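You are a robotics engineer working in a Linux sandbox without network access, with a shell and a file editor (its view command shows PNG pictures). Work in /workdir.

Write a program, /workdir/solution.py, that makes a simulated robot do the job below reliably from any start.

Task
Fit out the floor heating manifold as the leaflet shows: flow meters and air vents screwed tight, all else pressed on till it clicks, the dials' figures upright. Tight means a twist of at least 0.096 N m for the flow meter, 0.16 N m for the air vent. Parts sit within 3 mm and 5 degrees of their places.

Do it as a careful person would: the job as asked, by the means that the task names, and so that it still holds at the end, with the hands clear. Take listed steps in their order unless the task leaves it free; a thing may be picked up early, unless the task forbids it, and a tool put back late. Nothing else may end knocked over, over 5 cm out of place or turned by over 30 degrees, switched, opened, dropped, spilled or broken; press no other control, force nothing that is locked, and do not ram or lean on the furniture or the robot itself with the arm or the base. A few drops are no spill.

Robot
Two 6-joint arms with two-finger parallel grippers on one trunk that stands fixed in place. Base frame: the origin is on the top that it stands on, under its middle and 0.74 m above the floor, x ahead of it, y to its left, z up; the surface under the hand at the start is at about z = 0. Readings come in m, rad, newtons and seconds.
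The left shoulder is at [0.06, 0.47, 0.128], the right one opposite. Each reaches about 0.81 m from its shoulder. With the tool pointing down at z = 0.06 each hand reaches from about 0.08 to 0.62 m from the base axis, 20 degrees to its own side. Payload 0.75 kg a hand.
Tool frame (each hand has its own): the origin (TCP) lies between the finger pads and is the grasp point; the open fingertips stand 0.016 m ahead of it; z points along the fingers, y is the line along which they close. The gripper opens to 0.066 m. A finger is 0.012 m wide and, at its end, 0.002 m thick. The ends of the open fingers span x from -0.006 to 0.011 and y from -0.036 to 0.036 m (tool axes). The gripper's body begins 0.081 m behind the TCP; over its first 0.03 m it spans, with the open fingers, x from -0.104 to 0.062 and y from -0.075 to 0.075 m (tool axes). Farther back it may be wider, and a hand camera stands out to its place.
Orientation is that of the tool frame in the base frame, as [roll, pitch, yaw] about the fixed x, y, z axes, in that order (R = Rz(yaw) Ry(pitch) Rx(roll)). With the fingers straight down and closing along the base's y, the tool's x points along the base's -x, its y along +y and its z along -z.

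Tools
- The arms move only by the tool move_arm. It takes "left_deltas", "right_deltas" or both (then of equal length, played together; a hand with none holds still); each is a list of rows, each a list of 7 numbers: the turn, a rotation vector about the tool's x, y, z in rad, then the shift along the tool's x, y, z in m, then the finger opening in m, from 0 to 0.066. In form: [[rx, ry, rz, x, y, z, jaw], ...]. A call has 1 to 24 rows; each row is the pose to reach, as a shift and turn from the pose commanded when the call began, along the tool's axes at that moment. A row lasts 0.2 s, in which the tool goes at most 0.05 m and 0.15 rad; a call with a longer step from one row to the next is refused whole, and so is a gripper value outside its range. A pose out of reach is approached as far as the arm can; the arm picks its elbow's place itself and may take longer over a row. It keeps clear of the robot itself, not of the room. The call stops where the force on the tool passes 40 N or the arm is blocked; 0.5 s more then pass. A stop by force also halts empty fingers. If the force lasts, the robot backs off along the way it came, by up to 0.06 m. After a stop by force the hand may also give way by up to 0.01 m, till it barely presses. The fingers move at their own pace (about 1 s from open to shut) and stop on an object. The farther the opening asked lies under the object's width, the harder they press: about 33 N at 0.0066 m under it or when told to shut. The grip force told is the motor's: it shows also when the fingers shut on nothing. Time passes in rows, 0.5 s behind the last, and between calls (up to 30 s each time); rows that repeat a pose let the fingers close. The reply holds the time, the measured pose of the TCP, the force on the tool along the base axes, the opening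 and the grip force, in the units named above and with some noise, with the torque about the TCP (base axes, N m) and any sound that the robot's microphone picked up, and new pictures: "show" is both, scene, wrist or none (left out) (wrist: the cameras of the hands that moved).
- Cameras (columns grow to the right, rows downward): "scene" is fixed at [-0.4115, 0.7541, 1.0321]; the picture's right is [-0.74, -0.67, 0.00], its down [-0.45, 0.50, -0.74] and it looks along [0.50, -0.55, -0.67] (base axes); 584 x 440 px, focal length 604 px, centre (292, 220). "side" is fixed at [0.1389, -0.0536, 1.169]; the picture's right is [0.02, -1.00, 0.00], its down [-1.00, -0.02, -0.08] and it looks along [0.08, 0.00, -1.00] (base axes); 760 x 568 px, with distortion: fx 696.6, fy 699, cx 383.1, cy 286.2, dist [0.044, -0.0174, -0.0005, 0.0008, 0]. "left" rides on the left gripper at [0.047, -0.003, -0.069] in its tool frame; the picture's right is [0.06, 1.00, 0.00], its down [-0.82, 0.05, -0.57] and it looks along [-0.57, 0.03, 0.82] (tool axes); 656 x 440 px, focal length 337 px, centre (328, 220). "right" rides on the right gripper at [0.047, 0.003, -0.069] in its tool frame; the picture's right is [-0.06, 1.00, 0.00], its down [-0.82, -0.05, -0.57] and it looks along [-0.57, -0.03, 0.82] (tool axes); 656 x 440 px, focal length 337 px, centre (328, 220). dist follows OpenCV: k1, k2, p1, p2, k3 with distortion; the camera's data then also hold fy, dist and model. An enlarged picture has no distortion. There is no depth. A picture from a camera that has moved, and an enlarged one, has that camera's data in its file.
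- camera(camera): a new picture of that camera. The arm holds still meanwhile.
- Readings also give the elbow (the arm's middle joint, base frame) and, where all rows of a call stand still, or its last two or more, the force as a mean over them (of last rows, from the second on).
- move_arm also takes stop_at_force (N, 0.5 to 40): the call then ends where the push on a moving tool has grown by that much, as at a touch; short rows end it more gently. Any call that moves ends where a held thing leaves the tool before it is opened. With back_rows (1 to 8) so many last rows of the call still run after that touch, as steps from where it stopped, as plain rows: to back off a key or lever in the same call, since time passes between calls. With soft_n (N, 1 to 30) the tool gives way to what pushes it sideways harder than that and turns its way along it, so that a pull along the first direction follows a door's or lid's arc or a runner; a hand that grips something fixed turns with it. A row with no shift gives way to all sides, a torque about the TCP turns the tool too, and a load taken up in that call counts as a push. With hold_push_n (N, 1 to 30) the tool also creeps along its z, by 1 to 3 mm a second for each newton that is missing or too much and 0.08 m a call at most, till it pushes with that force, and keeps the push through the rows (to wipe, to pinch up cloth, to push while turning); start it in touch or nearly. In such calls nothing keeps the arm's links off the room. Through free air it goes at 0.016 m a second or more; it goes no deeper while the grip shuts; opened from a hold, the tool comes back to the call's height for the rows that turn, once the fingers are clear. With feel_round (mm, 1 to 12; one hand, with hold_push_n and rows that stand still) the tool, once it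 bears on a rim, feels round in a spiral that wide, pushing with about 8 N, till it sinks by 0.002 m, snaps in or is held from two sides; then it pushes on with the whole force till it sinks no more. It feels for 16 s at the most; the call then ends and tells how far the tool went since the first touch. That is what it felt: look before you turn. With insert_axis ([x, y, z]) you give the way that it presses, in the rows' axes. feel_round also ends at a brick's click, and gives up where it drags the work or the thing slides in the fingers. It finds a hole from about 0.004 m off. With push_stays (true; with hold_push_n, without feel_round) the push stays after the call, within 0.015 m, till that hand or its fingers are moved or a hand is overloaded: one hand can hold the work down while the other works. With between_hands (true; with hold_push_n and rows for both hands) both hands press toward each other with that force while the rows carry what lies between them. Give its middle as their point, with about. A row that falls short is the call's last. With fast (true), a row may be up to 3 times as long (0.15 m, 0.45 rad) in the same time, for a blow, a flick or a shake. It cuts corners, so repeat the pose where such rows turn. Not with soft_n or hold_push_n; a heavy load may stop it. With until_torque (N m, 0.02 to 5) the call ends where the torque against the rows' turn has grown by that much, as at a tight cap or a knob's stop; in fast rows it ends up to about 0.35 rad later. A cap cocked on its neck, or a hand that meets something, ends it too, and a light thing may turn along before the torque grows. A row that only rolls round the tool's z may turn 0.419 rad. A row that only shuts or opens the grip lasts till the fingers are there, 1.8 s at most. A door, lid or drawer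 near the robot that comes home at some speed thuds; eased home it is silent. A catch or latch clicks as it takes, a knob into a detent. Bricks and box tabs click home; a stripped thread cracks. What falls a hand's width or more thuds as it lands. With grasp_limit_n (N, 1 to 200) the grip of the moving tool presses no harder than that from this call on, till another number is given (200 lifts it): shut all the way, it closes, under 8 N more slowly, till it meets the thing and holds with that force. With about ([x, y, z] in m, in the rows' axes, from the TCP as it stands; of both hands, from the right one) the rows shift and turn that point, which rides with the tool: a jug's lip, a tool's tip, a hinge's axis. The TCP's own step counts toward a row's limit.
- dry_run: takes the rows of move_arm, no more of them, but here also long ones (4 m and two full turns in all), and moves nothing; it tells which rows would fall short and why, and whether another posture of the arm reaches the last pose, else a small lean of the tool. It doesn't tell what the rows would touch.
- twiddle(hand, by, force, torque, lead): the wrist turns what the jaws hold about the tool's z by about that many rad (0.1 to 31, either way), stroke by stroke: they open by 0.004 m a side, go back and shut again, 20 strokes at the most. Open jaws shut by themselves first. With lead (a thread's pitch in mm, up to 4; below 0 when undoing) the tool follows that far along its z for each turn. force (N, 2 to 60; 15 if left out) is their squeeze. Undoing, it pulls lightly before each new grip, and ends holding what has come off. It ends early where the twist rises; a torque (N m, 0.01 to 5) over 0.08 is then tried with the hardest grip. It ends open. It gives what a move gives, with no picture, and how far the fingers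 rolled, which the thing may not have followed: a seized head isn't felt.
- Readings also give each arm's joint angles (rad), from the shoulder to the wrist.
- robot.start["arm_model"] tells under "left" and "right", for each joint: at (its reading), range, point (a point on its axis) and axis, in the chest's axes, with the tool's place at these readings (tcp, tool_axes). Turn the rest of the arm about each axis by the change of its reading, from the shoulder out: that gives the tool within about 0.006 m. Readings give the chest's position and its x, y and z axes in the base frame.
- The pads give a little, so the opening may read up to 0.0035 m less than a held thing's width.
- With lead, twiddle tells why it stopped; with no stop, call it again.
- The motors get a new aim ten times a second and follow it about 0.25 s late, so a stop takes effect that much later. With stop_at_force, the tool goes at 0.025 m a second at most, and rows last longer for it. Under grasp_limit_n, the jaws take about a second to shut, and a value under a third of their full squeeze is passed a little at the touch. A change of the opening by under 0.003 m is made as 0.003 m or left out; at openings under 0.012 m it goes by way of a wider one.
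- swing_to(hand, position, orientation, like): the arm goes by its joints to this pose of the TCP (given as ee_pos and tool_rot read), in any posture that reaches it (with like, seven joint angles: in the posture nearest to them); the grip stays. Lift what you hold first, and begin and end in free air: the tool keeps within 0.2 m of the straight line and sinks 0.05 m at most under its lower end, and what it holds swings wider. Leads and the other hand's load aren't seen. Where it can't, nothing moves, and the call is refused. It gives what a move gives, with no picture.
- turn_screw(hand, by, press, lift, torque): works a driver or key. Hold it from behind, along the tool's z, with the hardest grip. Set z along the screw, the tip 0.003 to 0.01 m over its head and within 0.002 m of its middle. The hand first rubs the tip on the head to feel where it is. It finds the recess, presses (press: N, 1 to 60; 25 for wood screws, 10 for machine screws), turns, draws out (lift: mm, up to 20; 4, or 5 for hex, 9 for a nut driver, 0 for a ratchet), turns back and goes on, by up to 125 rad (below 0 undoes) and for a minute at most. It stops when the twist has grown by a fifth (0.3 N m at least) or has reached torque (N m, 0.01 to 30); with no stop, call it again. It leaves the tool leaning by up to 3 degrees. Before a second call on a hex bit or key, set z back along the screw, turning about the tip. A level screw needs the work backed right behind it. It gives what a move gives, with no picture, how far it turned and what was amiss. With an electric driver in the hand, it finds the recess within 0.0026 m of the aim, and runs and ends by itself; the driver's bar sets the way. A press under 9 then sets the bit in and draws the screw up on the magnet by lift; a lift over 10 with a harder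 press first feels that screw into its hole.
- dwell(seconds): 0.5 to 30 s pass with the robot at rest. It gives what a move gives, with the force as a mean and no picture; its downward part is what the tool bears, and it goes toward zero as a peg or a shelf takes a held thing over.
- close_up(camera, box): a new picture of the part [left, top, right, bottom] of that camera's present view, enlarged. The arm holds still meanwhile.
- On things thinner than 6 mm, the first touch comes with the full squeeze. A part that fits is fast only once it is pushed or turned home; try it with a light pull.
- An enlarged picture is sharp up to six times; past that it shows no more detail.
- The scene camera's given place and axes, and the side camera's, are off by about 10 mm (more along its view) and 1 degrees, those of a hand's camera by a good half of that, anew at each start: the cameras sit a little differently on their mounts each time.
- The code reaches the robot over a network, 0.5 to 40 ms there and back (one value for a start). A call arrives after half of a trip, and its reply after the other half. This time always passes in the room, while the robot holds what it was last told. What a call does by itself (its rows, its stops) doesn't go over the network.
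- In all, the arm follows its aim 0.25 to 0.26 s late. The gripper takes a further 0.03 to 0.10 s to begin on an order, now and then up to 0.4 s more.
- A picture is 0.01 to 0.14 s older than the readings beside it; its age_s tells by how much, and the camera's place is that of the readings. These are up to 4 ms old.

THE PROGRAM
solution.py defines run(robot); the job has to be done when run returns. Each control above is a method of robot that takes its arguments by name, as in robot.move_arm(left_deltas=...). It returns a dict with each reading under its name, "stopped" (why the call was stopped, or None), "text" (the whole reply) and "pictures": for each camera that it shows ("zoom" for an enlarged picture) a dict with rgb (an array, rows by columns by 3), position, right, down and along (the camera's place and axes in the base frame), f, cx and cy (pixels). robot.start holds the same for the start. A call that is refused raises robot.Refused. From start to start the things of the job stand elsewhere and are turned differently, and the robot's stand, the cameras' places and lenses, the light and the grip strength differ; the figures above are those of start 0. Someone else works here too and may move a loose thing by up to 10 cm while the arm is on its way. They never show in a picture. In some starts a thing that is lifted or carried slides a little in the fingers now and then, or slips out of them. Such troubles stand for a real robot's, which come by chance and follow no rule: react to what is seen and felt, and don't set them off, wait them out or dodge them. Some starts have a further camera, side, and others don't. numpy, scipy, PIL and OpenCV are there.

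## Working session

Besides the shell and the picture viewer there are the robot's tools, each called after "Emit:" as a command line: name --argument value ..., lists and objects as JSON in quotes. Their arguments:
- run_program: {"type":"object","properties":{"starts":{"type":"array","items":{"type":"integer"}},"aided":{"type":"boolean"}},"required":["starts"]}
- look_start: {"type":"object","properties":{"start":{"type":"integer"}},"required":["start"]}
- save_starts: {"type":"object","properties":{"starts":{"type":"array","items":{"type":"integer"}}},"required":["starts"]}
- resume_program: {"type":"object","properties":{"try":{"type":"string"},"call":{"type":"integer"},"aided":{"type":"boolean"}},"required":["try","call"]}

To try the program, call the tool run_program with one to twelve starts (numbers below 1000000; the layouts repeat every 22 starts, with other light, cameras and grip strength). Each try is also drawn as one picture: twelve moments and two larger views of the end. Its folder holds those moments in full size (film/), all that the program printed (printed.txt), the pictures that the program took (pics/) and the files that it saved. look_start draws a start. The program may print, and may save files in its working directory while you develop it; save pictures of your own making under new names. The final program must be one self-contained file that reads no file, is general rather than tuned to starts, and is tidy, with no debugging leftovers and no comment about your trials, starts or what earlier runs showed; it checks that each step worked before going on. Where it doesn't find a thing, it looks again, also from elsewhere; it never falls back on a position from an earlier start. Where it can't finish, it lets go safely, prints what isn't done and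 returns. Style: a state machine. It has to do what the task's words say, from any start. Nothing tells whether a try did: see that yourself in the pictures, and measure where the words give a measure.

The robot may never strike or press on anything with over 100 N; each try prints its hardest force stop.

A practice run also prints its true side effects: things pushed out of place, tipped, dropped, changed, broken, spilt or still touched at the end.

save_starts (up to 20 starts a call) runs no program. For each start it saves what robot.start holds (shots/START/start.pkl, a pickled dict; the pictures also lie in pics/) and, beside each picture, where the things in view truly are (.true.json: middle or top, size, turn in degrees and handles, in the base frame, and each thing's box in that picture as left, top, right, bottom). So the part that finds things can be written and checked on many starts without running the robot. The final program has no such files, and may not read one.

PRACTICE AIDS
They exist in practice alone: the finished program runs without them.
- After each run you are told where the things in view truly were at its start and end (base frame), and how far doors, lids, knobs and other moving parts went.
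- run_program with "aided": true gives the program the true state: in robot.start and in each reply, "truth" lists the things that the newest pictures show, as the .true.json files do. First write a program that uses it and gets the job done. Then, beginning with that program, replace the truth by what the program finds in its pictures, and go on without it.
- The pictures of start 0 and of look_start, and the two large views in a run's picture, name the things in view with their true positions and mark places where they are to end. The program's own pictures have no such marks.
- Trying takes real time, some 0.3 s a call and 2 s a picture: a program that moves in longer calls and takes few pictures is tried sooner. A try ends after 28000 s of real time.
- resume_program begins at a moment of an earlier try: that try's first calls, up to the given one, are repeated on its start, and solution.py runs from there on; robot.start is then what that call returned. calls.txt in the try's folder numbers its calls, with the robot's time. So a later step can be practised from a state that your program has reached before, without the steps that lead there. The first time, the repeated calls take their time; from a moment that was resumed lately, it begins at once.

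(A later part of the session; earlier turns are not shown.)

```bash
cd /workdir; ls -R runs/003_start1 | head -60; head -c 1200 runs/003_start1/printed.txt; cat runs/003_start1/calls.txt; python3 -c "
from PIL import Image
import glob
fs=sorted(glob.glob('runs/003_start1/pics/*zoom*.png'))
print(fs)
W=Image.new('RGB',(760*2,568*2))
for i in range(4): W.paste(Image.open(fs[i]),((i%2)*760,(i//2)*568))
W.save('v/a.png')
W=Image.new('RGB',(760*2,568*2))
for i in range(4): W.paste(Image.open(fs[i+4]),((i%2)*760,(i//2)*568))
W.save('v/b.png')
W=Image.new('RGB',(760*2,568))
for i in range(2): W.paste(Image.open(fs[i+8]),((i%2)*760,(i//2)*568))
W.save('v/c.png')
"
```

```text
runs/003_start1:
calls.txt
film
film.png
pics
printed.txt
solution.py

runs/003_start1/film:
00_0s.png
01_0s.png
02_0s.png
03_0s.png
04_0s.png
05_0s.png
06_0s.png
07_0s.png
08_0s.png
09_0s.png
10_0s.png
11_0s.png

runs/003_start1/pics:
000_left.json
000_left.png
000_right.json
000_right.png
000_scene.json
000_scene.png
000_side.json
000_side.png
001_zoom.json
001_zoom.png
002_zoom.json
002_zoom.png
003_zoom.json
003_zoom.png
004_zoom.json
004_zoom.png
005_zoom.json
005_zoom.png
006_zoom.json
006_zoom.png
007_zoom.json
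007_zoom.png
008_zoom.json
008_zoom.png
009_zoom.json
009_zoom.png
010_zoom.json
010_zoom.png
['stopped', 'text', 'clock', 'left_ee_pos', 'left_tool_rot', 'left_ft_force', 'left_ft_torque', 'left_opening', 'left_gripper_force', 'left_joint angles', 'left_elbow', 'right_ee_pos', 'right_tool_rot', 'right_ft_force', 'right_ft_torque', 'right_opening', 'right_gripper_force', 'right_joint angles', 'right_elbow', 'chest position', 'chest axes', 'truth', 'pictures', 'arm_model']
[{'name': 'flow meter', 'centre': [0.208, 0.054, 0.011], 'size': [0.024, 0.024, 0.062], 'yaw': 27.0, 'tilt': 96, 'foot_top_z': [-0.004, 0.026]}, {'name': 'locking collar', 'centre': [0.294, -0.419, 0.008], 'size': [0.033, 0.033, 0.016], 'yaw': -175.0, 'tilt': 0, 'foot_top_z': [0.0, 0.016]}, {'name': 'adapter ring', 'centre': [0.183, -0.308, 0.006], 'size': [0.036, 0.036, 0.012], 'yaw': -134.0, 'tilt': 0, 'foot_top_z': [0.0, 0.012]}, {'name': 'valve actuator', 'centre': [0.242, -0.482, 0.026], 'size': [0.044, 0.044, 0.052], 'yaw': 159.0, 'tilt': 0, 'foot_top_z': [0.0, 0.052]}, {'name': 'flow meter', 'centre': [0.268, 0.148, 0.011], 'size': [0.024, 0.024, 0.062], 'yaw': 107.0, 'tilt': 96, 'foot_top_z': [-0.007, 0.028]}, {'name': 'locking collar', 'centre': [0.395, -0.342, 0.008], 'size': [0.033, 0.033, 0.0161 0.1 s close_up
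2 0.1 s close_up
3 0.1 s close_up
4 0.2 s close_up
5 0.2 s close_up
6 0.2 s close_up
7 0.3 s close_up
8 0.3 s close_up
9 0.3 s close_up
10 0.4 s close_up
['runs/003_start1/pics/001_zoom.png', 'runs/003_start1/pics/002_zoom.png', 'runs/003_start1/pics/003_zoom.png', 'runs/003_start1/pics/004_zoom.png', 'runs/003_start1/pics/005_zoom.png', 'runs/003_start1/pics/006_zoom.png', 'runs/003_start1/pics/007_zoom.png', 'runs/003_start1/pics/008_zoom.png', 'runs/003_start1/pics/009_zoom.png', 'runs/003_start1/pics/010_zoom.png']
```

View /workdir/v/a.png

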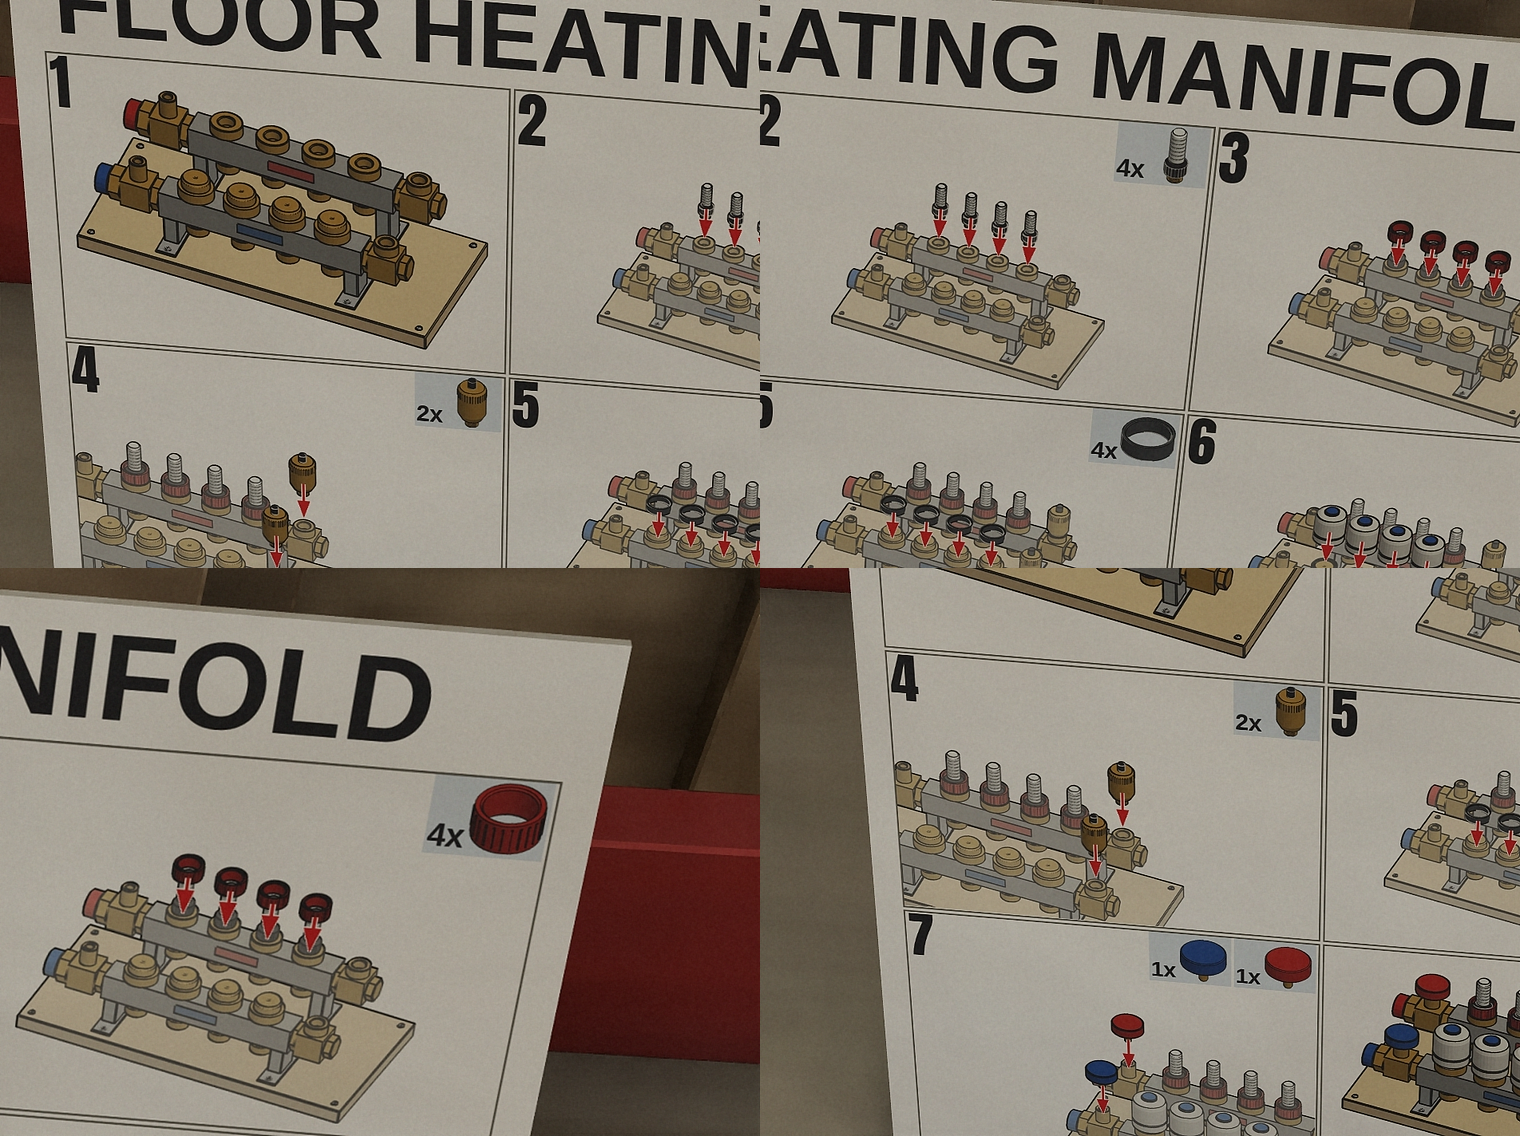

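View /workdir/v/b.png

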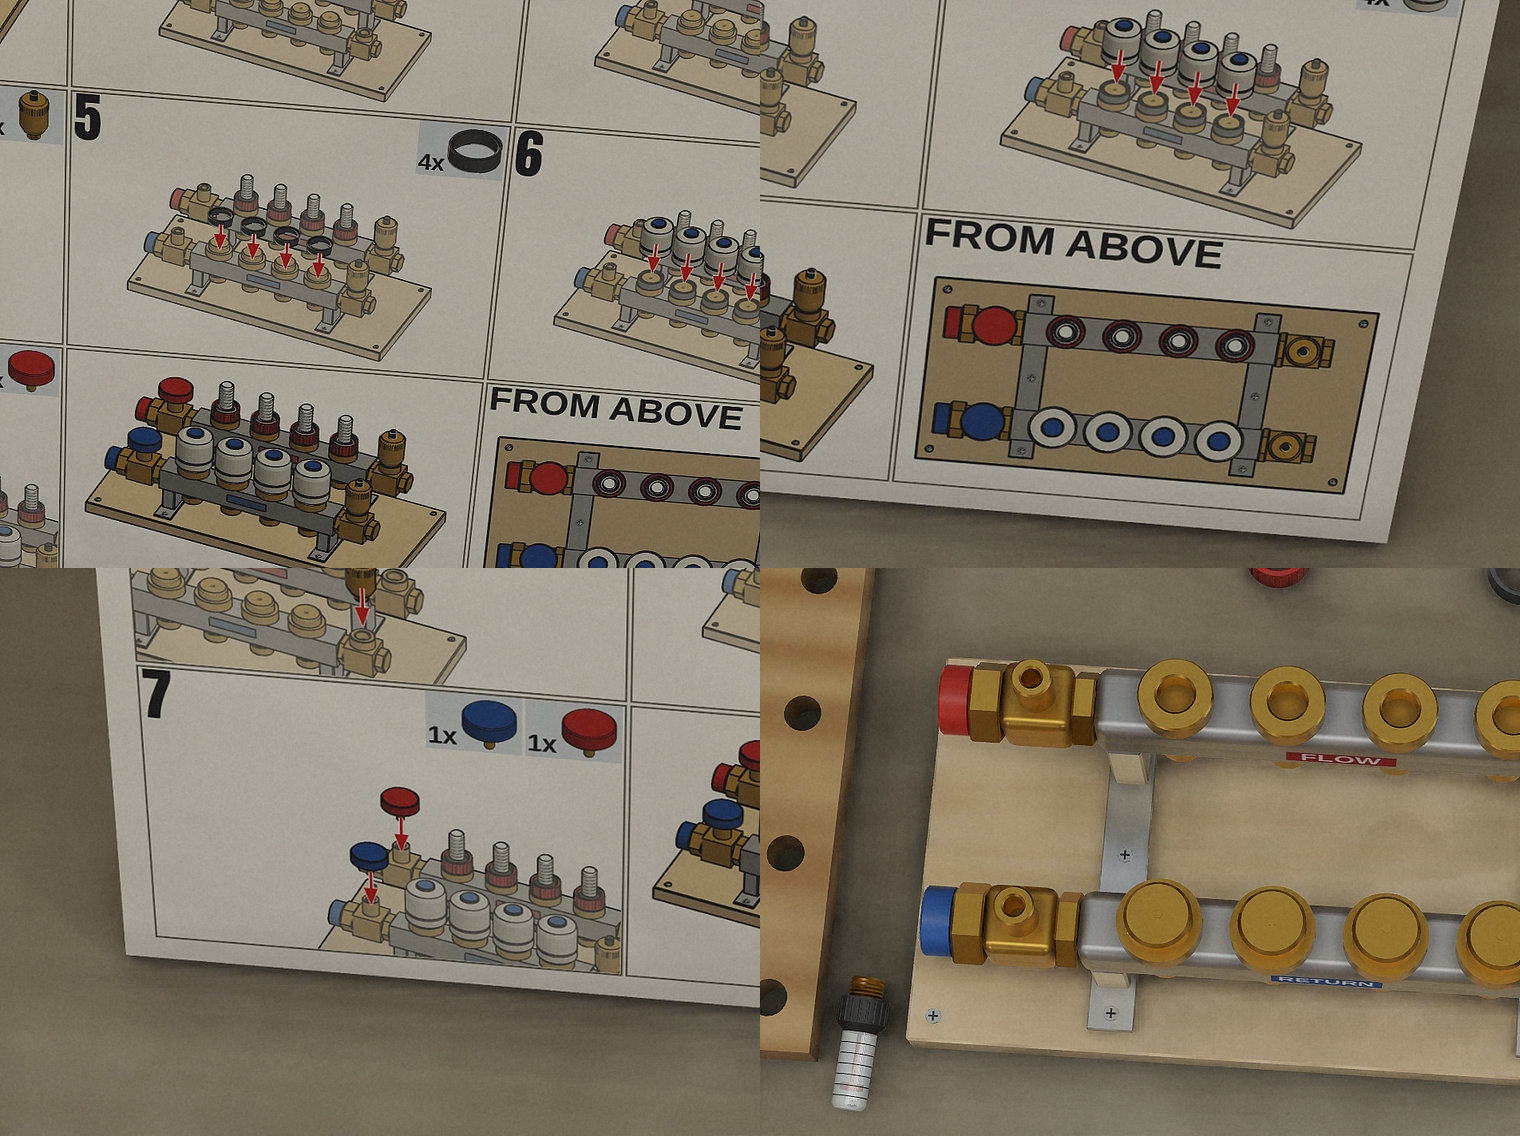

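View /workdir/v/c.png

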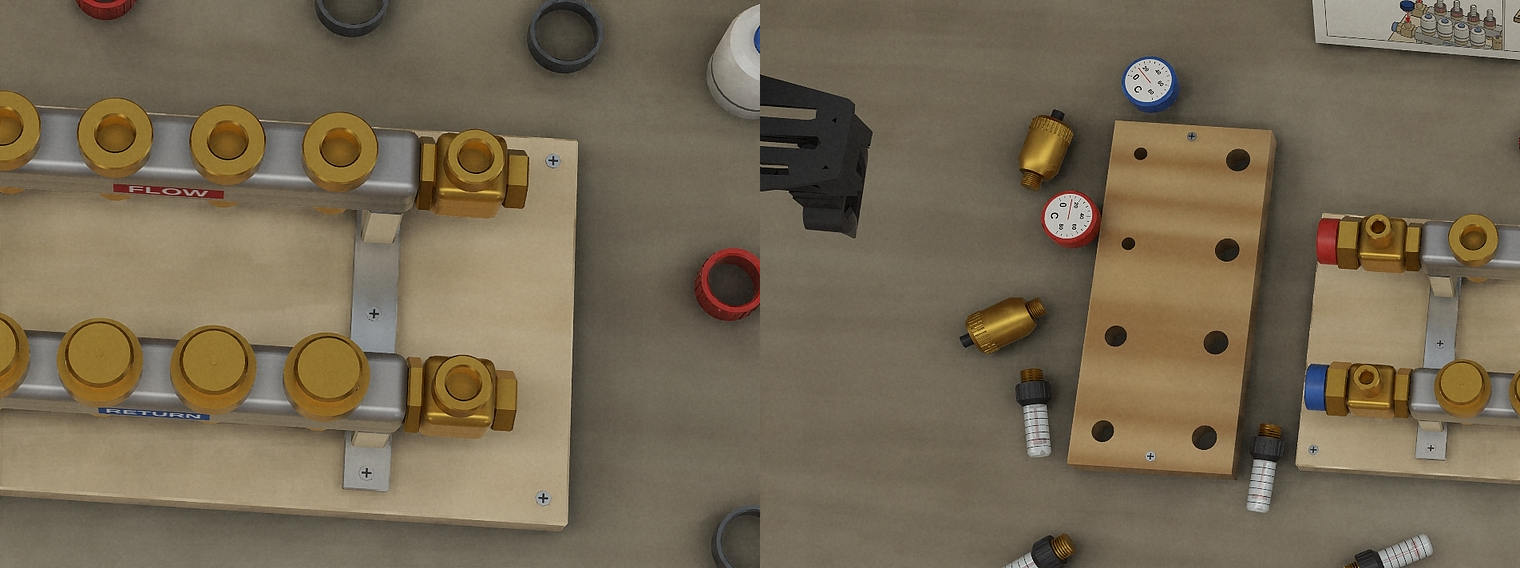

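```bash
cd /workdir; cat > cam.py <<'EOF'
import numpy as np, cv2
def project(p,P):
    P=np.atleast_2d(P)
    R=np.array([p['right'],p['down'],p['along']])
    c=(P-np.array(p['position']))@R.T
    x=c[:,0]/c[:,2]; y=c[:,1]/c[:,2]
    if 'dist' in p:
        k1,k2,p1,p2,k3=p['dist']; r2=x*x+y*y
        g=1+k1*r2+k2*r2*r2+k3*r2**3
        x,y=x*g+2*p1*x*y+p2*(r2+2*x*x), y*g+p1*(r2+2*y*y)+2*p2*x*y
    return np.stack([p['f']*x+p['cx'],p.get('fy',p['f'])*y+p['cy']],1)
def ortho(p,z=0.0,x0=0.7,x1=-0.1,y0=0.7,y1=-0.7,res=0.002):
    xs=np.arange(x0,x1,-res); ys=np.arange(y0,y1,-res)
    X,Y=np.meshgrid(xs,ys,indexing='ij')
    uv=project(p,np.stack([X.ravel(),Y.ravel(),np.full(X.size,z)],1)).astype(np.float32)-0.5
    return cv2.remap(p['rgb'],uv[:,0].reshape(X.shape),uv[:,1].reshape(X.shape),cv2.INTER_LINEAR)
EOF
python3 -c "
import pickle,numpy as np,cv2
from cam import *
from PIL import Image
ims=[]
for s in range(4,22):
    p=pickle.load(open(f'shots/{s}/start.pkl','rb'))['pictures']['side']
    im=ortho(p,0.01,0.68,-0.06,0.62,-0.62,0.0024).copy()
    cv2.putText(im,str(s),(5,25),0,0.8,(255,255,0),2)
    ims.append(im)
for k in range(2):
    Image.fromarray(np.vstack([np.hstack(ims[k*9+i*3:k*9+i*3+3]) for i in range(3)])).save(f'v/o{k}.png')
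print([ (s,pickle.load(open(f'shots/{s}/start.pkl','rb'))['pictures']['side'].get('model'), pickle.load(open(f'shots/{s}/start.pkl','rb'))['pictures']['left']['f'],pickle.load(open(f'shots/{s}/start.pkl','rb'))['pictures']['scene']['f'],pickle.load(open(f'shots/{s}/start.pkl','rb'))['pictures']['left']['rgb'].shape) for s in range(0,40,4)])
"
```

```text
[(0, 'radial', 337.0, 604.4, (440, 656, 3)), (4, 'radial', 337.0, 586.3, (440, 656, 3)), (8, 'radial', 337.0, 604.4, (440, 656, 3)), (12, 'radial', 337.0, 604.4, (440, 656, 3)), (16, 'radial', 337.0, 604.4, (440, 656, 3)), (20, 'radial', 337.0, 604.4, (440, 656, 3)), (24, 'radial', 337.0, 604.4, (440, 656, 3)), (28, 'radial', 337.0, 431.7, (440, 656, 3)), (32, 'radial', 337.0, 518.4, (440, 656, 3)), (36, 'radial', 337.0, 604.4, (440, 656, 3))]
```

View /workdir/v/o0.png

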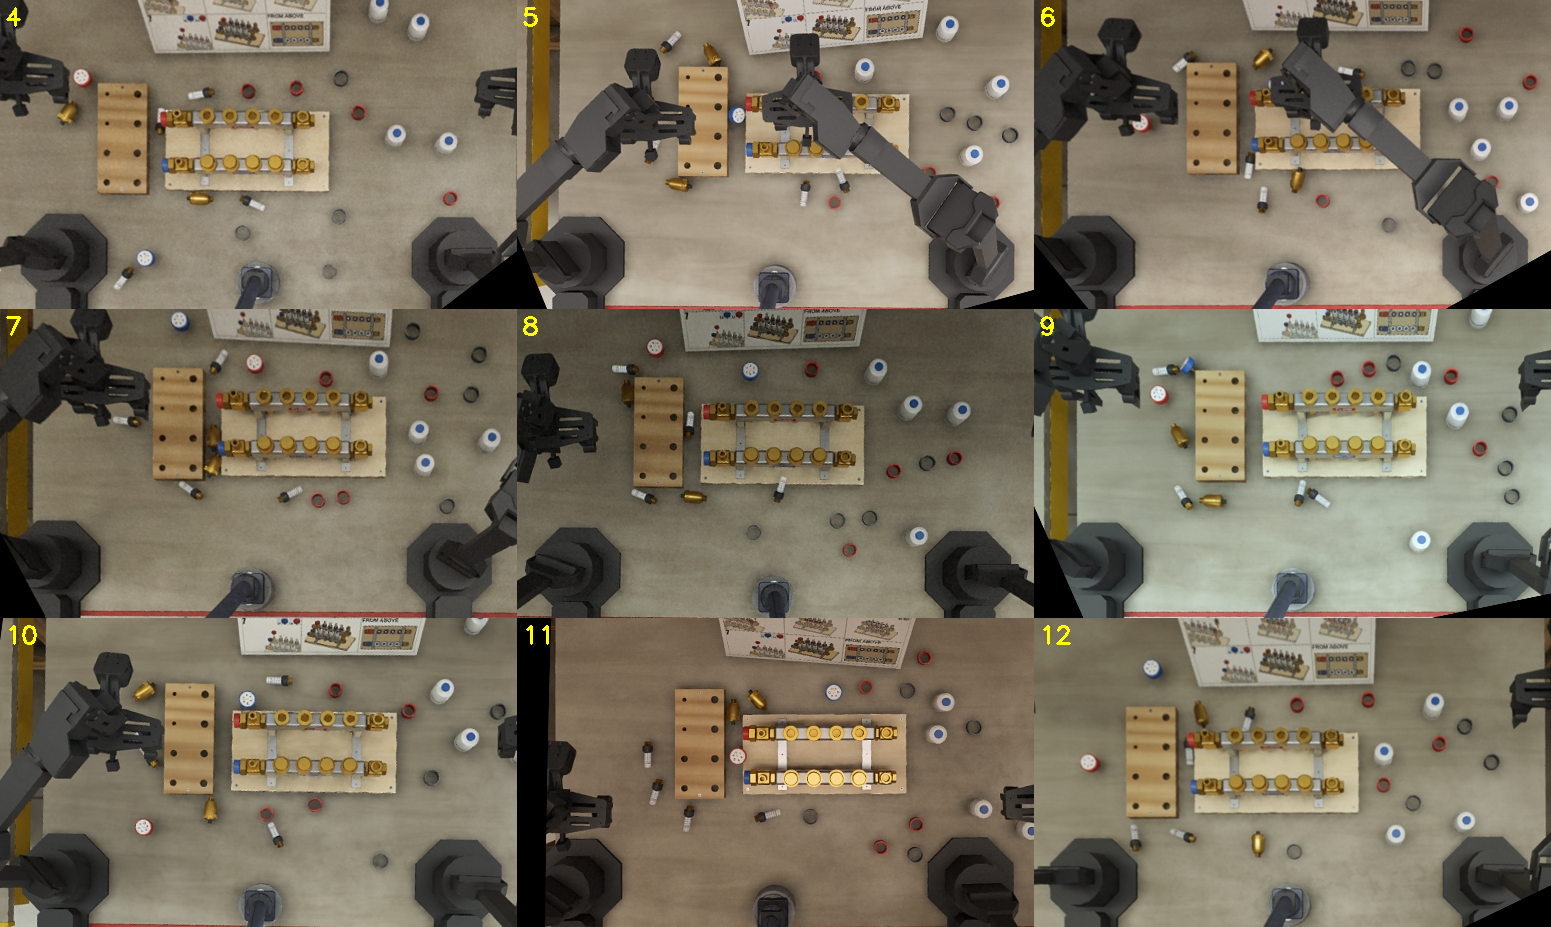

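View /workdir/v/o1.png

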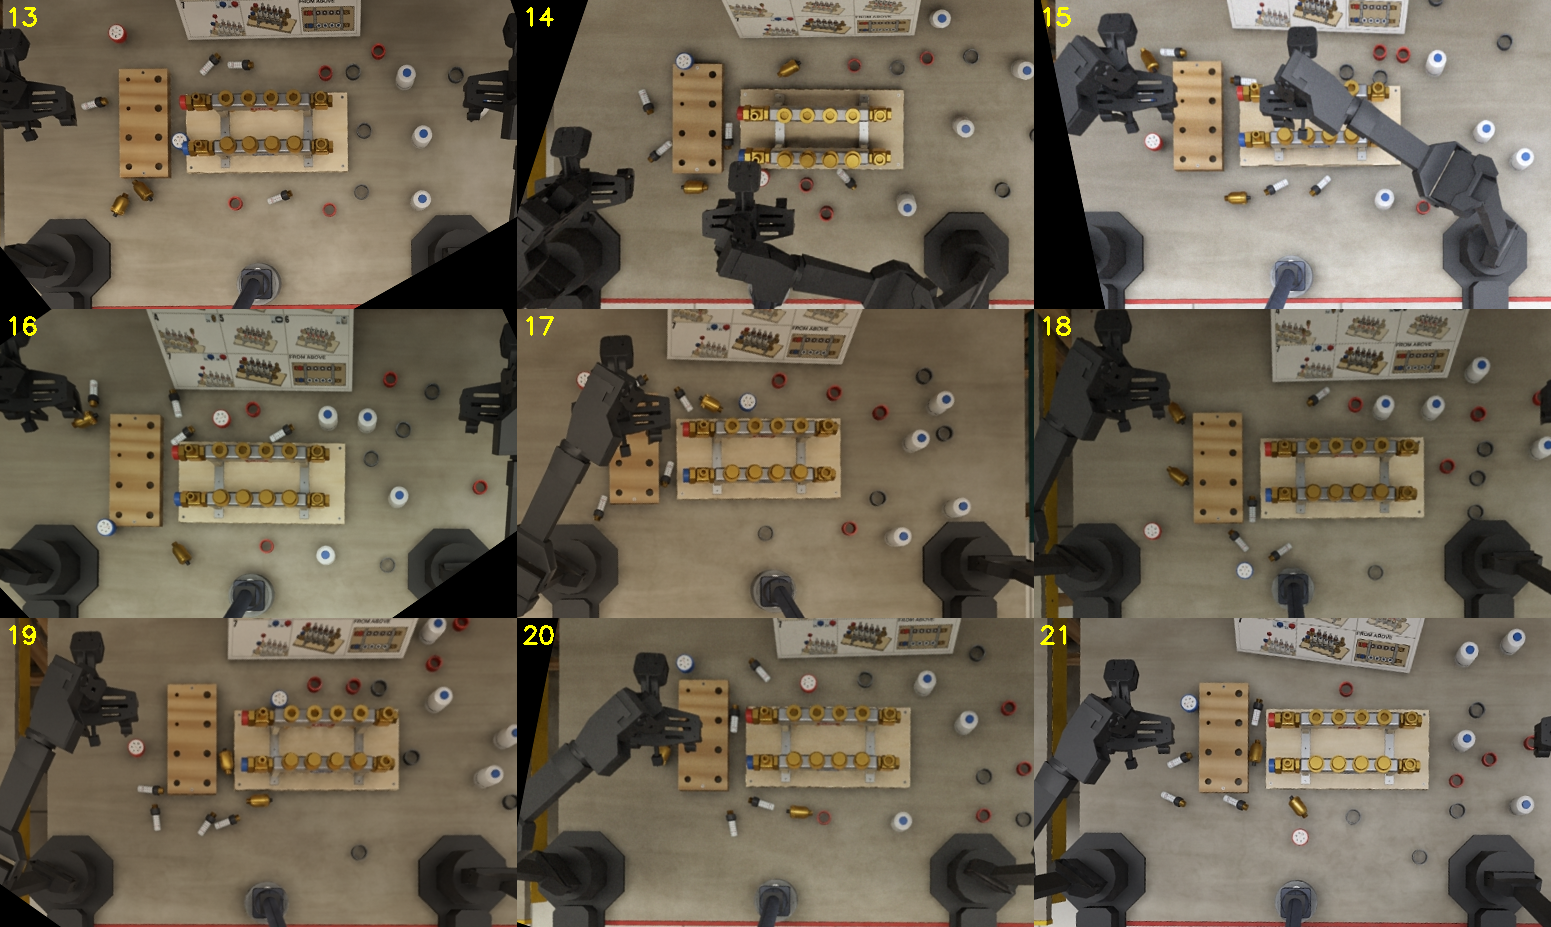

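```bash
cd /workdir; cat > dev.py <<'EOF'
import numpy as np, pickle, time
from scipy.spatial.transform import Rotation as Rot
np.set_printoptions(precision=4,suppress=True,linewidth=200)
def rpy(R): return Rot.from_matrix(R).as_euler('xyz')
def mat(e): return Rot.from_euler('xyz',e).as_matrix()
def rv(v): return Rot.from_rotvec(v).as_matrix()
DOWN=np.diag([-1.,1,-1])
def down(yaw=0,tilt=0):
    return rv([0,0,np.radians(yaw)])@DOWN@rv([0,np.radians(tilt),0])
class Dev:
    def __init__(s,robot):
        s.r=robot; s.last=robot.start; s.log=[]
        s.cmd={h:s.pose(h) for h in('left','right')}
        s.jaw={h:0.066 for h in s.cmd}
    def pose(s,h): return np.array(s.last[h+'_ee_pos']),mat(s.last[h+'_tool_rot'])
    def call(s,name,tag=None,**k):
        t=time.time()
        r=getattr(s.r,name)(**k)
        if 'clock' in r: s.last=r
        s.log.append((name,tag,k,r))
        s.dt=time.time()-t
        return r
    def swing(s,h,p,R,**k):
        r=s.call('swing_to',hand=h,position=list(map(float,p)),orientation=list(map(float,rpy(R))),**k)
        s.cmd[h]=(np.array(p,float),R); s.rep(h,'swing'); return r
    def rep(s,h,w):
        p,R=s.pose(h); pc,Rc=s.cmd[h]
        L=s.last
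        print(w,h,'t',L['clock'],'real %.1f'%s.dt,'p',p,'err mm',np.round((p-pc)*1e3,1),'deg',np.round(np.degrees(Rot.from_matrix(R@Rc.T).as_rotvec()),1),'F',L[h+'_ft_force'],'T',L[h+'_ft_torque'],'jaw',L[h+'_opening'],L[h+'_gripper_force'],L.get('stopped'))
    def go(s,h,p=None,R=None,jaw=None,step=0.03,hold=0,**k):
        p0,R0=s.cmd[h]
        p=p0 if p is None else np.array(p,float); R=R0 if R is None else R
        if jaw is not None: s.jaw[h]=jaw
        d=R0.T@(p-p0); w=Rot.from_matrix(R0.T@R).as_rotvec()
        n=int(max(1,np.ceil(np.linalg.norm(d)/step),np.ceil(np.linalg.norm(w)/0.14)))
        assert n+hold<=24
        rows=[list(w*min(i,n)/n)+list(d*min(i,n)/n)+[s.jaw[h]] for i in range(1,n+1+hold)]
        r=s.call('move_arm',**{h+'_deltas':rows},**k)
        s.cmd[h]=(p,R); s.rep(h,'go'); return r
    def pic(s,c,tag=None): return s.call('camera',tag,camera=c)['pictures'][c]
    def zoom(s,c,box,tag=None): return s.call('close_up',tag,camera=c,box=[float(b) for b in box])['pictures']['zoom']
    def save(s,n='log.pkl'): pickle.dump((s.r.start,s.log),open(n,'wb'))
EOF
cat > solution.py <<'EOF'
import os,sys
def run(robot):
    print(os.getcwd(), os.listdir('.'), __file__ if '__file__' in globals() else None)
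    sys.path.insert(0,'/workdir')
    from dev import Dev,down
    d=Dev(robot)
    r=d.go('left',[0.33,0.1,0.3],down(0)); print(r['text'])
    d.pic('left'); print(d.dt)
    r=d.swing('left',[0.36,0.0,0.22],down(0)); print(r['text'])
    d.pic('left')
    d.swing('left',[0.36,0.0,0.18],down(-60)); d.pic('left')
    d.swing('left',[0.30,0.1,0.16],down(0,30)); d.pic('left')
    d.swing('left',[0.30,0.1,0.16],down(0,-30)); d.pic('left')
    d.swing('left',[0.30,0.22,0.12],down(0,0)); d.pic('left')
    d.save()
EOF
```

```text
(no output)
```

Emit:
run_program --starts '[1]'

```text
start 1: the program crashed; ended at 3 s after 3 calls; force stops 0; side effects: none; picture: runs/004_start1/film.png
truly, at the start (base frame, m): flow meter middle [0.208, 0.054, 0.011], turned 27.0 degrees; locking collar middle [0.294, -0.419, 0.008], turned -175.0 degrees; adapter ring middle [0.183, -0.308, 0.006], turned -134.0 degrees; valve actuator middle [0.242, -0.482, 0.026], turned 159.0 degrees; flow meter middle [0.268, 0.148, 0.011], turned 107.0 degrees; locking collar middle [0.395, -0.342, 0.008], turned 36.0 degrees; adapter ring middle [0.269, -0.353, 0.006], turned -12.0 degrees; valve actuator middle [0.616, -0.455, 0.026], turned -79.0 degrees; flow meter middle [0.189, 0.303, 0.011], turned 53.0 degrees; locking collar middle [0.529, -0.031, 0.008], turned 175.0 degrees; adapter ring middle [0.518, -0.259, 0.006], turned -95.0 degrees; valve actuator middle [0.504, -0.352, 0.026], turned 89.0 degrees; flow meter middle [0.297, 0.315, 0.011], turned 122.0 degrees; locking collar middle [0.357, -0.461, 0.008], turned -79.0 degrees; adapter ring middle [0.53, -0.153, 0.006], turned 29.0 degrees; valve actuator middle [0.501, -0.471, 0.026], turned 105.0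 degrees
truly, at the end (base frame, m): flow meter middle [0.208, 0.054, 0.011], turned 27.0 degrees; locking collar middle [0.294, -0.419, 0.008], turned -175.0 degrees; adapter ring middle [0.183, -0.308, 0.006], turned -134.0 degrees; valve actuator middle [0.242, -0.482, 0.026], turned 159.0 degrees; flow meter middle [0.268, 0.148, 0.011], turned 107.0 degrees; locking collar middle [0.395, -0.342, 0.008], turned 36.0 degrees; adapter ring middle [0.269, -0.353, 0.006], turned -12.0 degrees; valve actuator middle [0.616, -0.455, 0.026], turned -79.0 degrees; flow meter middle [0.189, 0.303, 0.011], turned 53.0 degrees; locking collar middle [0.529, -0.031, 0.008], turned 175.0 degrees; adapter ring middle [0.518, -0.259, 0.006], turned -95.0 degrees; valve actuator middle [0.504, -0.352, 0.026], turned 89.0 degrees; flow meter middle [0.297, 0.315, 0.011], turned 122.0 degrees; locking collar middle [0.357, -0.461, 0.008], turned -79.0 degrees; adapter ring middle [0.53, -0.153, 0.006], turned 29.0 degrees; valve actuator middle [0.501, -0.471, 0.026], turned 105.0 degrees
/workdir/runs/004_start1 ['.link', 'solution.py', 'printed.txt', 'pics'] solution.py
go left t 2.5 real 4.8 p [0.3289 0.101  0.2994] err mm [-1.1  1.  -0.6] deg [ 0.4 -0.1 -0.2] F [-5.1, 4.6, -5.3] T [-0.11, -0.03, -0.04] jaw 0.066 0.1 None
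clock: 2.5
left_ee_pos: [0.3289, 0.101, 0.2994]
left_tool_rot: [3.134, 0.002, 3.138]
left_ft_force: [-5.1, 4.6, -5.3]
left_ft_torque: [-0.11, -0.03, -0.04]
left_opening: 0.066
left_gripper_force: 0.1
left_joint angles: [0.942, 0.461, 0.0, 0.667, -0.005, 2.019, 0.937]
left_elbow: [0.1699, 0.3189, 0.3699]
right_ee_pos: [0.3006, -0.4701, 0.3249]
right_tool_rot: [3.14, -0.012, 3.141]
right_ft_force: [0.0, -0.1, -0.8]
right_ft_torque: [-0.05, -0.01, -0.02]
right_opening: 0.066
right_gripper_force: 0.1
right_joint angles: [-0.002, -0.333, 0.0, 1.587, 0.002, 1.901, -0.002]
right_elbow: [0.0181, -0.4699, 0.431]
left joints allow a turn about the tool's z of: [3.84, -2.094]
chest position: [-0.0001, -0.0002, 0.1282]
chest axes: [[1.0, 0.0, 0.0], [0.0, 1.0, 0.0], [0.0, 0.0, 1.0]]
0.9110448360443115
Traceback (most recent call last):
  File "solution.py", line 9, in run
    r=d.swing('left',[0.36,0.0,0.22],down(0)); print(r['text'])
  File "/workdir/dev.py", line 24, in swing
    r=s.call('swing_to',hand=h,position=list(map(float,p)),orientation=list(map(float,rpy(R))),**k)
  File "/workdir/dev.py", line 18, in call
    r=getattr(s.r,name)(**k)
Refused: it found no way there; nothing moved
```

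```bash
cd /workdir; python3 -c "
import pickle,numpy as np
from dev import *
for s in [0,1,2,7,14]:
  st=pickle.load(open(f'shots/{s}/start.pkl','rb'))
  for h in ['left','right']:
    m=st['arm_model'][h]
    P=np.array(m['point']+[m['tcp']]); A=np.array(m['axis']); R=np.array(m['tool_axes']).T
    # unwind to zero pose
    for j in range(7):
        if j==2: continue
        Q=rv(-A[j]/np.linalg.norm(A[j])*m['at'][j])
        P[j+1:]=(P[j+1:]-P[j])@Q.T+P[j]; A[j+1:]=A[j+1:]@Q.T; R=Q@R
    print(s,h,st['chest position'],st['chest axes'] if h=='left' else '')
    if s<2: print(np.c_[P[:7],A],P[7],R.ravel())
    else: print(P[1],P[3],P[5],P[7],R.ravel())
"
```

```text
0 left [-0.0001, -0.0, 0.1281] [[1.0, 0.0, 0.0], [0.0, 1.0, 0.0], [0.0, 0.0, 1.0]]
[[ 0.06    0.47   -0.048   0.      0.     -1.    ]
 [ 0.06    0.47    0.     -0.0001  1.      0.    ]
 [ 0.06    0.47    0.      0.      0.      0.    ]
 [ 0.1196  0.47    0.3001 -0.0001  1.      0.    ]
 [ 0.1196  0.47    0.5001  0.0001 -0.0001 -1.    ]
 [ 0.1196  0.47    0.6    -0.0001  1.     -0.    ]
 [ 0.1195  0.47    0.7047  0.0001 -0.     -1.    ]] [0.1195 0.47   0.7997] [ 1.      0.0008 -0.0009 -0.0008  1.      0.      0.0009  0.      1.    ]
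0 right [-0.0001, -0.0, 0.1281] 
[[ 0.06   -0.47   -0.048   0.      0.      1.    ]
 [ 0.06   -0.47    0.      0.      1.      0.    ]
 [ 0.06   -0.47    0.      0.      0.      0.    ]
 [ 0.1196 -0.47    0.3     0.      1.      0.    ]
 [ 0.1196 -0.47    0.5     0.     -0.      1.    ]
 [ 0.1196 -0.47    0.6    -0.      1.      0.    ]
 [ 0.1196 -0.47    0.7048 -0.0001 -0.      1.    ]] [ 0.1196 -0.47    0.7998] [ 1.     -0.0008 -0.0009  0.0008  1.     -0.      0.0009  0.0001  1.    ]
1 left [-0.0001, -0.0002, 0.1282] [[1.0, 0.0, 0.0], [0.0, 1.0, 0.0], [0.0, 0.0, 1.0]]
[[ 0.06    0.47   -0.048   0.      0.     -1.    ]
 [ 0.06    0.47    0.      0.      1.      0.    ]
 [ 0.06    0.47    0.      0.      0.      0.    ]
 [ 0.1196  0.47    0.3     0.      1.      0.    ]
 [ 0.1195  0.47    0.5    -0.      0.0001 -1.    ]
 [ 0.1196  0.47    0.6     0.      0.9999  0.    ]
 [ 0.1196  0.47    0.7047 -0.0001  0.     -1.    ]] [0.1196 0.47   0.7997] [ 1.      0.0008 -0.0007 -0.0007  1.     -0.      0.0007  0.0001  1.    ]
1 right [-0.0001, -0.0002, 0.1282] 
[[ 0.06   -0.47   -0.048   0.      0.      1.    ]
 [ 0.06   -0.47    0.      0.0001  1.      0.    ]
 [ 0.06   -0.47    0.      0.      0.      0.    ]
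 [ 0.1195 -0.47    0.3     0.0001  1.     -0.    ]
 [ 0.1196 -0.47    0.5001 -0.      0.      1.    ]
 [ 0.1195 -0.47    0.6001  0.0001  1.     -0.0001]
 [ 0.1195 -0.47    0.705   0.      0.0002  1.    ]] [ 0.1194 -0.47    0.8   ] [ 1.     -0.0007 -0.0008  0.0007  1.      0.0002  0.0008 -0.0001  1.    ]
2 left [-0.0001, -0.0, 0.1279] [[1.0, 0.0, 0.0], [0.0, 1.0, 0.0], [0.0, 0.0, 1.0]]
[0.06 0.47 0.  ] [0.1195 0.47   0.3   ] [0.1195 0.47   0.6001] [0.1194 0.47   0.7998] [ 1.      0.0008 -0.0008 -0.0008  1.     -0.0001  0.0008  0.0001  1.    ]
2 right [-0.0001, -0.0, 0.1279] 
[ 0.06 -0.47  0.  ] [ 0.1196 -0.47    0.3   ] [ 0.1196 -0.47    0.6   ] [ 0.1195 -0.47    0.7998] [ 1.     -0.0009 -0.0008  0.0008  1.     -0.      0.0008  0.0001  1.    ]
7 left [0.0, -0.0, 0.128] [[1.0, 0.0, 0.0], [0.0, 1.0, 0.0], [0.0, 0.0, 1.0]]
[ 0.06  0.47 -0.  ] [0.1196 0.47   0.3001] [0.1196 0.47   0.6001] [0.1195 0.4699 0.7998] [ 1.      0.001  -0.001  -0.001   1.      0.      0.0009 -0.0001  1.    ]
7 right [0.0, -0.0, 0.128] 
[ 0.06 -0.47 -0.  ] [ 0.1196 -0.47    0.3   ] [ 0.1196 -0.47    0.6   ] [ 0.1196 -0.47    0.7997] [ 1.     -0.0008 -0.0009  0.0007  1.      0.      0.0008 -0.      1.    ]
14 left [-0.0001, -0.0001, 0.128] [[1.0, 0.0, 0.0], [0.0, 1.0, 0.0], [0.0, 0.0, 1.0]]
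[0.06 0.47 0.  ] [0.1196 0.47   0.3   ] [0.1196 0.4699 0.6   ] [0.1195 0.47   0.7997] [ 1.      0.0008 -0.0008 -0.0008  1.     -0.0001  0.0008  0.0002  1.    ]
14 right [-0.0001, -0.0001, 0.128] 
[ 0.06 -0.47  0.  ] [ 0.1195 -0.47    0.3001] [ 0.1195 -0.47    0.6   ] [ 0.1194 -0.4699  0.7997] [ 1.     -0.0008 -0.0008  0.0009  1.      0.      0.0008 -0.0001  1.    ]
```

```bash
cd /workdir; cat > kin.py <<'EOF'
import numpy as np
from scipy.spatial.transform import Rotation as Rot
def rx(a): c,s=np.cos(a),np.sin(a); return np.array([[1,0,0],[0,c,-s],[0,s,c]])
def ry(a): c,s=np.cos(a),np.sin(a); return np.array([[c,0,s],[0,1,0],[-s,0,c]])
def rz(a): c,s=np.cos(a),np.sin(a); return np.array([[c,-s,0],[s,c,0],[0,0,1]])
SH={'left':np.array([0.06,0.47,0.128]),'right':np.array([0.06,-0.47,0.128])}
UP=np.array([0.05955,0,0.3]); FORE=0.3; HAND=0.1998
LIM=np.array([[-3.054,3.054],[-1.815,1.2217],[0.035,3.106],[-3.054,3.054],[-1.8326,2.199],[-3.054,3.054]])
def canon(h,j):
    q=np.array(j,float)[[0,1,3,4,5,6]]
    return q*([-1,1,1,-1,1,-1] if h=='left' else 1)
def uncanon(h,q):
    q=np.array(q)*([-1,1,1,-1,1,-1] if h=='left' else 1)
    return [q[0],q[1],0.0,q[2],q[3],q[4],q[5]]
def chain(h,q):
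    R0=rz(q[0]); R1=R0@ry(q[1]); e=SH[h]+R1@UP; R2=R1@ry(q[2]); w=e+R2[:,2]*FORE
    R3=R2@rz(q[3]); R4=R3@ry(q[4]); R5=R4@rz(q[5])
    return [SH[h],SH[h],e,w,w,w],[np.array([0,0,1.]),R0[:,1],R0[:,1],R2[:,2],R3[:,1],R4[:,2]],w+R5[:,2]*HAND,R5
def fk(h,q):
    _,_,p,R=chain(h,q); return p,R
def ik(h,p,R):
    w=p-R[:,2]*HAND-SH[h]
    q0=np.arctan2(w[1],w[0]); r=np.hypot(w[0],w[1]); L=np.linalg.norm(w); U=np.linalg.norm(UP); off=np.arctan2(UP[0],UP[2])
    c=(L*L-U*U-FORE**2)/(2*U*FORE)
    if abs(c)>1: return None
    b=np.arccos(c); q2=b+off
    q1=np.arctan2(r,w[2])-np.arctan2(FORE*np.sin(b),U+FORE*np.cos(b))-off
    M=(rz(q0)@ry(q1+q2)).T@R
    q4=np.arccos(np.clip(M[2,2],-1,1)); q3=np.arctan2(M[1,2],M[0,2]); q5=np.arctan2(M[2,1],-M[2,0])
    return np.array([q0,q1,q2,q3,q4,q5])
EOF
cat > solution.py <<'EOF'
import os,sys
def run(robot):
    sys.path.insert(0,'/workdir')
    from dev import Dev,down,np,rv
    import kin
    d=Dev(robot)
    def look(h,p,R):
        q=kin.ik(h,np.array(p),R); print('ik',q)
        try: d.swing(h,p,R)
        except robot.Refused as e: print(e); return
        print(kin.canon(h,d.last[h+'_joint angles']))
        d.pic(h)
    look('left',[0.33,0.10,0.22],down(-50))
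    look('left',[0.30,0.06,0.16],down(0))
    look('left',[0.28,0.05,0.14],down(-90,35))
    look('left',[0.28,0.12,0.16],down(-50,-30))
    look('left',[0.38,0.25,0.12],down(0))
    look('left',[0.30,0.30,0.10],down(0))
    look('left',[0.30,0.45,0.3],down(0))
    look('right',[0.33,-0.14,0.22],down(50))
    look('right',[0.30,-0.10,0.16],down(0))
    look('right',[0.30,-0.15,0.14],down(90,35))
    look('right',[0.30,-0.35,0.10],down(0))
    look('right',[0.30,-0.55,0.3],down(0))
    from cam import project
    p=robot.start['pictures']['scene']
    for c in ([0.35,0.05,0.05],[0.35,-0.13,0.05],[0.3,0.25,0.02],[0.42,0.3,0.02],[0.3,-0.4,0.02]):
        u,v=project(p,np.array(c))[0]
        d.zoom('scene',[u-49,v-37,u+49,v+37])
    d.save()
EOF
cat > mont.py <<'EOF'
import sys,glob
from PIL import Image, ImageDraw
def mont(fs,out,cols=2,scale=1.0,label=True):
    ims=[f if isinstance(f,Image.Image) else (Image.open(f) if isinstance(f,str) else Image.fromarray(f)) for f in fs]
    w=max(i.width for i in ims); h=max(i.height for i in ims)
    w=int(w*scale); h=int(h*scale)
    W=Image.new('RGB',(w*min(cols,len(ims)),h*((len(ims)+cols-1)//cols)))
    for k,i in enumerate(ims):
        i=i.convert('RGB').resize((int(i.width*scale),int(i.height*scale)),Image.LANCZOS)
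        if label: ImageDraw.Draw(i).text((3,3),fs[k].split('/')[-1] if isinstance(fs[k],str) else str(k),fill=(255,255,0))
        W.paste(i,((k%cols)*w,(k//cols)*h))
    W.save(out)
if __name__=='__main__':
    mont(sys.argv[4:],sys.argv[1],int(sys.argv[2]),float(sys.argv[3]))
EOF
```

```text
(no output)
```

Emit:
run_program --starts '[1]' --aided true

```text
start 1: the program ran to its end; ended at 17 s after 28 calls; force stops 0; side effects: none; picture: runs/005_start1/film.png
truly, at the start (base frame, m): flow meter middle [0.208, 0.054, 0.011], turned 27.0 degrees; locking collar middle [0.294, -0.419, 0.008], turned -175.0 degrees; adapter ring middle [0.183, -0.308, 0.006], turned -134.0 degrees; valve actuator middle [0.242, -0.482, 0.026], turned 159.0 degrees; flow meter middle [0.268, 0.148, 0.011], turned 107.0 degrees; locking collar middle [0.395, -0.342, 0.008], turned 36.0 degrees; adapter ring middle [0.269, -0.353, 0.006], turned -12.0 degrees; valve actuator middle [0.616, -0.455, 0.026], turned -79.0 degrees; flow meter middle [0.189, 0.303, 0.011], turned 53.0 degrees; locking collar middle [0.529, -0.031, 0.008], turned 175.0 degrees; adapter ring middle [0.518, -0.259, 0.006], turned -95.0 degrees; valve actuator middle [0.504, -0.352, 0.026], turned 89.0 degrees; flow meter middle [0.297, 0.315, 0.011], turned 122.0 degrees; locking collar middle [0.357, -0.461, 0.008], turned -79.0 degrees; adapter ring middle [0.53, -0.153, 0.006], turned 29.0 degrees; valve actuator middle [0.501, -0.471, 0.026], turned 105.0 degrees
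truly, at the end (base frame, m): flow meter middle [0.208, 0.054, 0.011], turned 27.0 degrees; locking collar middle [0.294, -0.419, 0.008], turned -175.0 degrees; adapter ring middle [0.183, -0.308, 0.006], turned -134.0 degrees; valve actuator middle [0.242, -0.482, 0.026], turned 159.0 degrees; flow meter middle [0.268, 0.148, 0.011], turned 107.0 degrees; locking collar middle [0.395, -0.342, 0.008], turned 36.0 degrees; adapter ring middle [0.269, -0.353, 0.006], turned -12.0 degrees; valve actuator middle [0.616, -0.455, 0.026], turned -79.0 degrees; flow meter middle [0.189, 0.303, 0.011], turned 53.0 degrees; locking collar middle [0.529, -0.031, 0.008], turned 175.0 degrees; adapter ring middle [0.518, -0.259, 0.006], turned -95.0 degrees; valve actuator middle [0.504, -0.352, 0.026], turned 89.0 degrees; flow meter middle [0.297, 0.315, 0.011], turned 122.0 degrees; locking collar middle [0.357, -0.461, 0.008], turned -79.0 degrees; adapter ring middle [0.53, -0.153, 0.006], turned 29.0 degrees; valve actuator middle [0.501, -0.471, 0.026], turned 105.0 degrees
 1.1 -2.1] deg [0.6 0.4 0.1] F [0.1, 0.4, 2.2] T [0.1, 0.06, 0.04] jaw 0.066 0.1 None
[-1.038  0.422  1.213 -0.002  1.518 -1.038]
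ik [-1.1804  1.0066  0.3438  0.3092  2.3415  0.5441]
it found no way there; nothing moved
ik [-1.053  -0.0924  2.0002  0.1361  0.7219 -0.259 ]
swing left t 4.6 real 3.0 p [0.2798 0.1203 0.1497] err mm [ -0.2   0.3 -10.3] deg [1.3 1.  0.3] F [2.2, -4.7, 1.1] T [0.08, 0.08, 0.02] jaw 0.066 0.0 None
[-1.052 -0.068  1.998  0.134  0.73  -0.264]
ik [-0.6023  0.1511  1.7447  0.      1.2457 -0.6023]
swing left t 6.0 real 2.4 p [0.3771 0.2525 0.114 ] err mm [-2.9  2.5 -6. ] deg [ 0.6  0.5 -0.2] F [-3.9, 3.0, -1.2] T [-0.01, -0.13, -0.02] jaw 0.066 0.0 None
[-0.604  0.154  1.763  0.003  1.239 -0.6  ]
ik [-0.6163 -0.1134  2.1436  0.      1.1114 -0.6163]
swing left t 7.2 real 2.1 p [0.3006 0.3012 0.0939] err mm [ 0.6  1.2 -6.1] deg [ 0.9  1.  -0. ] F [4.0, -2.9, -1.2] T [0.09, 0.08, 0.0] jaw 0.066 0.1 None
[-0.614 -0.091  2.142  0.003  1.115 -0.614]
ik [-0.0831 -0.3629  1.6975  0.      1.807  -0.0831]
swing left t 8.7 real 2.8 p [0.3014 0.4495 0.2911] err mm [ 1.4 -0.5 -8.9] deg [0.1 1.5 0. ] F [1.0, -0.4, -2.3] T [-0.05, -0.1, 0.03] jaw 0.066 0.1 None
[-0.086 -0.347  1.716 -0.     1.799 -0.086]
ik [0.8851 0.2311 1.295  0.     1.6155 0.0124]
swing right t 10.4 real 3.0 p [ 0.3276 -0.1424  0.2131] err mm [-2.4 -2.4 -6.9] deg [-0.9  0.8  0.1] F [-2.9, -3.8, -1.9] T [-0.05, 0.11, 0.03] jaw 0.066 0.0 None
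[0.885 0.234 1.314 0.002 1.616 0.01 ]
ik [0.9954 0.2923 1.4065 0.     1.4427 0.9954]
swing right t 11.9 real 3.5 p [ 0.3009 -0.1012  0.1576] err mm [ 0.9 -1.2 -2.4] deg [-0.4  0.3  0. ] F [0.6, 0.4, 1.5] T [-0.11, 0.06, 0.04] jaw 0.066 0.0 None
[0.991 0.297 1.407 0.002 1.447 0.991]
ik [ 1.0662  0.5231  1.2303 -0.2999  1.9231 -0.5311]
swing right t 13.8 real 3.4 p [ 0.2991 -0.1524  0.134 ] err mm [-0.9 -2.4 -6. ] deg [-0.7  0.4 -0.4] F [-2.1, -4.6, -0.9] T [0.07, -0.02, 0.0] jaw 0.066 0.1 None
[ 1.065  0.529  1.246 -0.295  1.918 -0.525]
ik [ 0.4636 -0.1961  2.2302  0.      1.1076  0.4636]
swing right t 15.7 real 3.3 p [ 0.299  -0.3499  0.0956] err mm [-1.   0.1 -4.4] deg [-0.8  1.3  0.6] F [3.4, 2.2, 0.4] T [-0.11, 0.07, 0.0] jaw 0.066 0.1 None
[ 0.468 -0.173  2.225 -0.002  1.117  0.457]
ik [-0.3218 -0.3242  1.6647  0.      1.801  -0.3218]
swing right t 17.3 real 2.8 p [ 0.3011 -0.5497  0.2909] err mm [ 1.1  0.3 -9.1] deg [ 0.4  1.5 -0.2] F [0.9, -0.4, -1.5] T [-0.02, -0.08, -0.06] jaw 0.066 0.0 None
[-0.318 -0.311  1.684 -0.002  1.796 -0.316]
```

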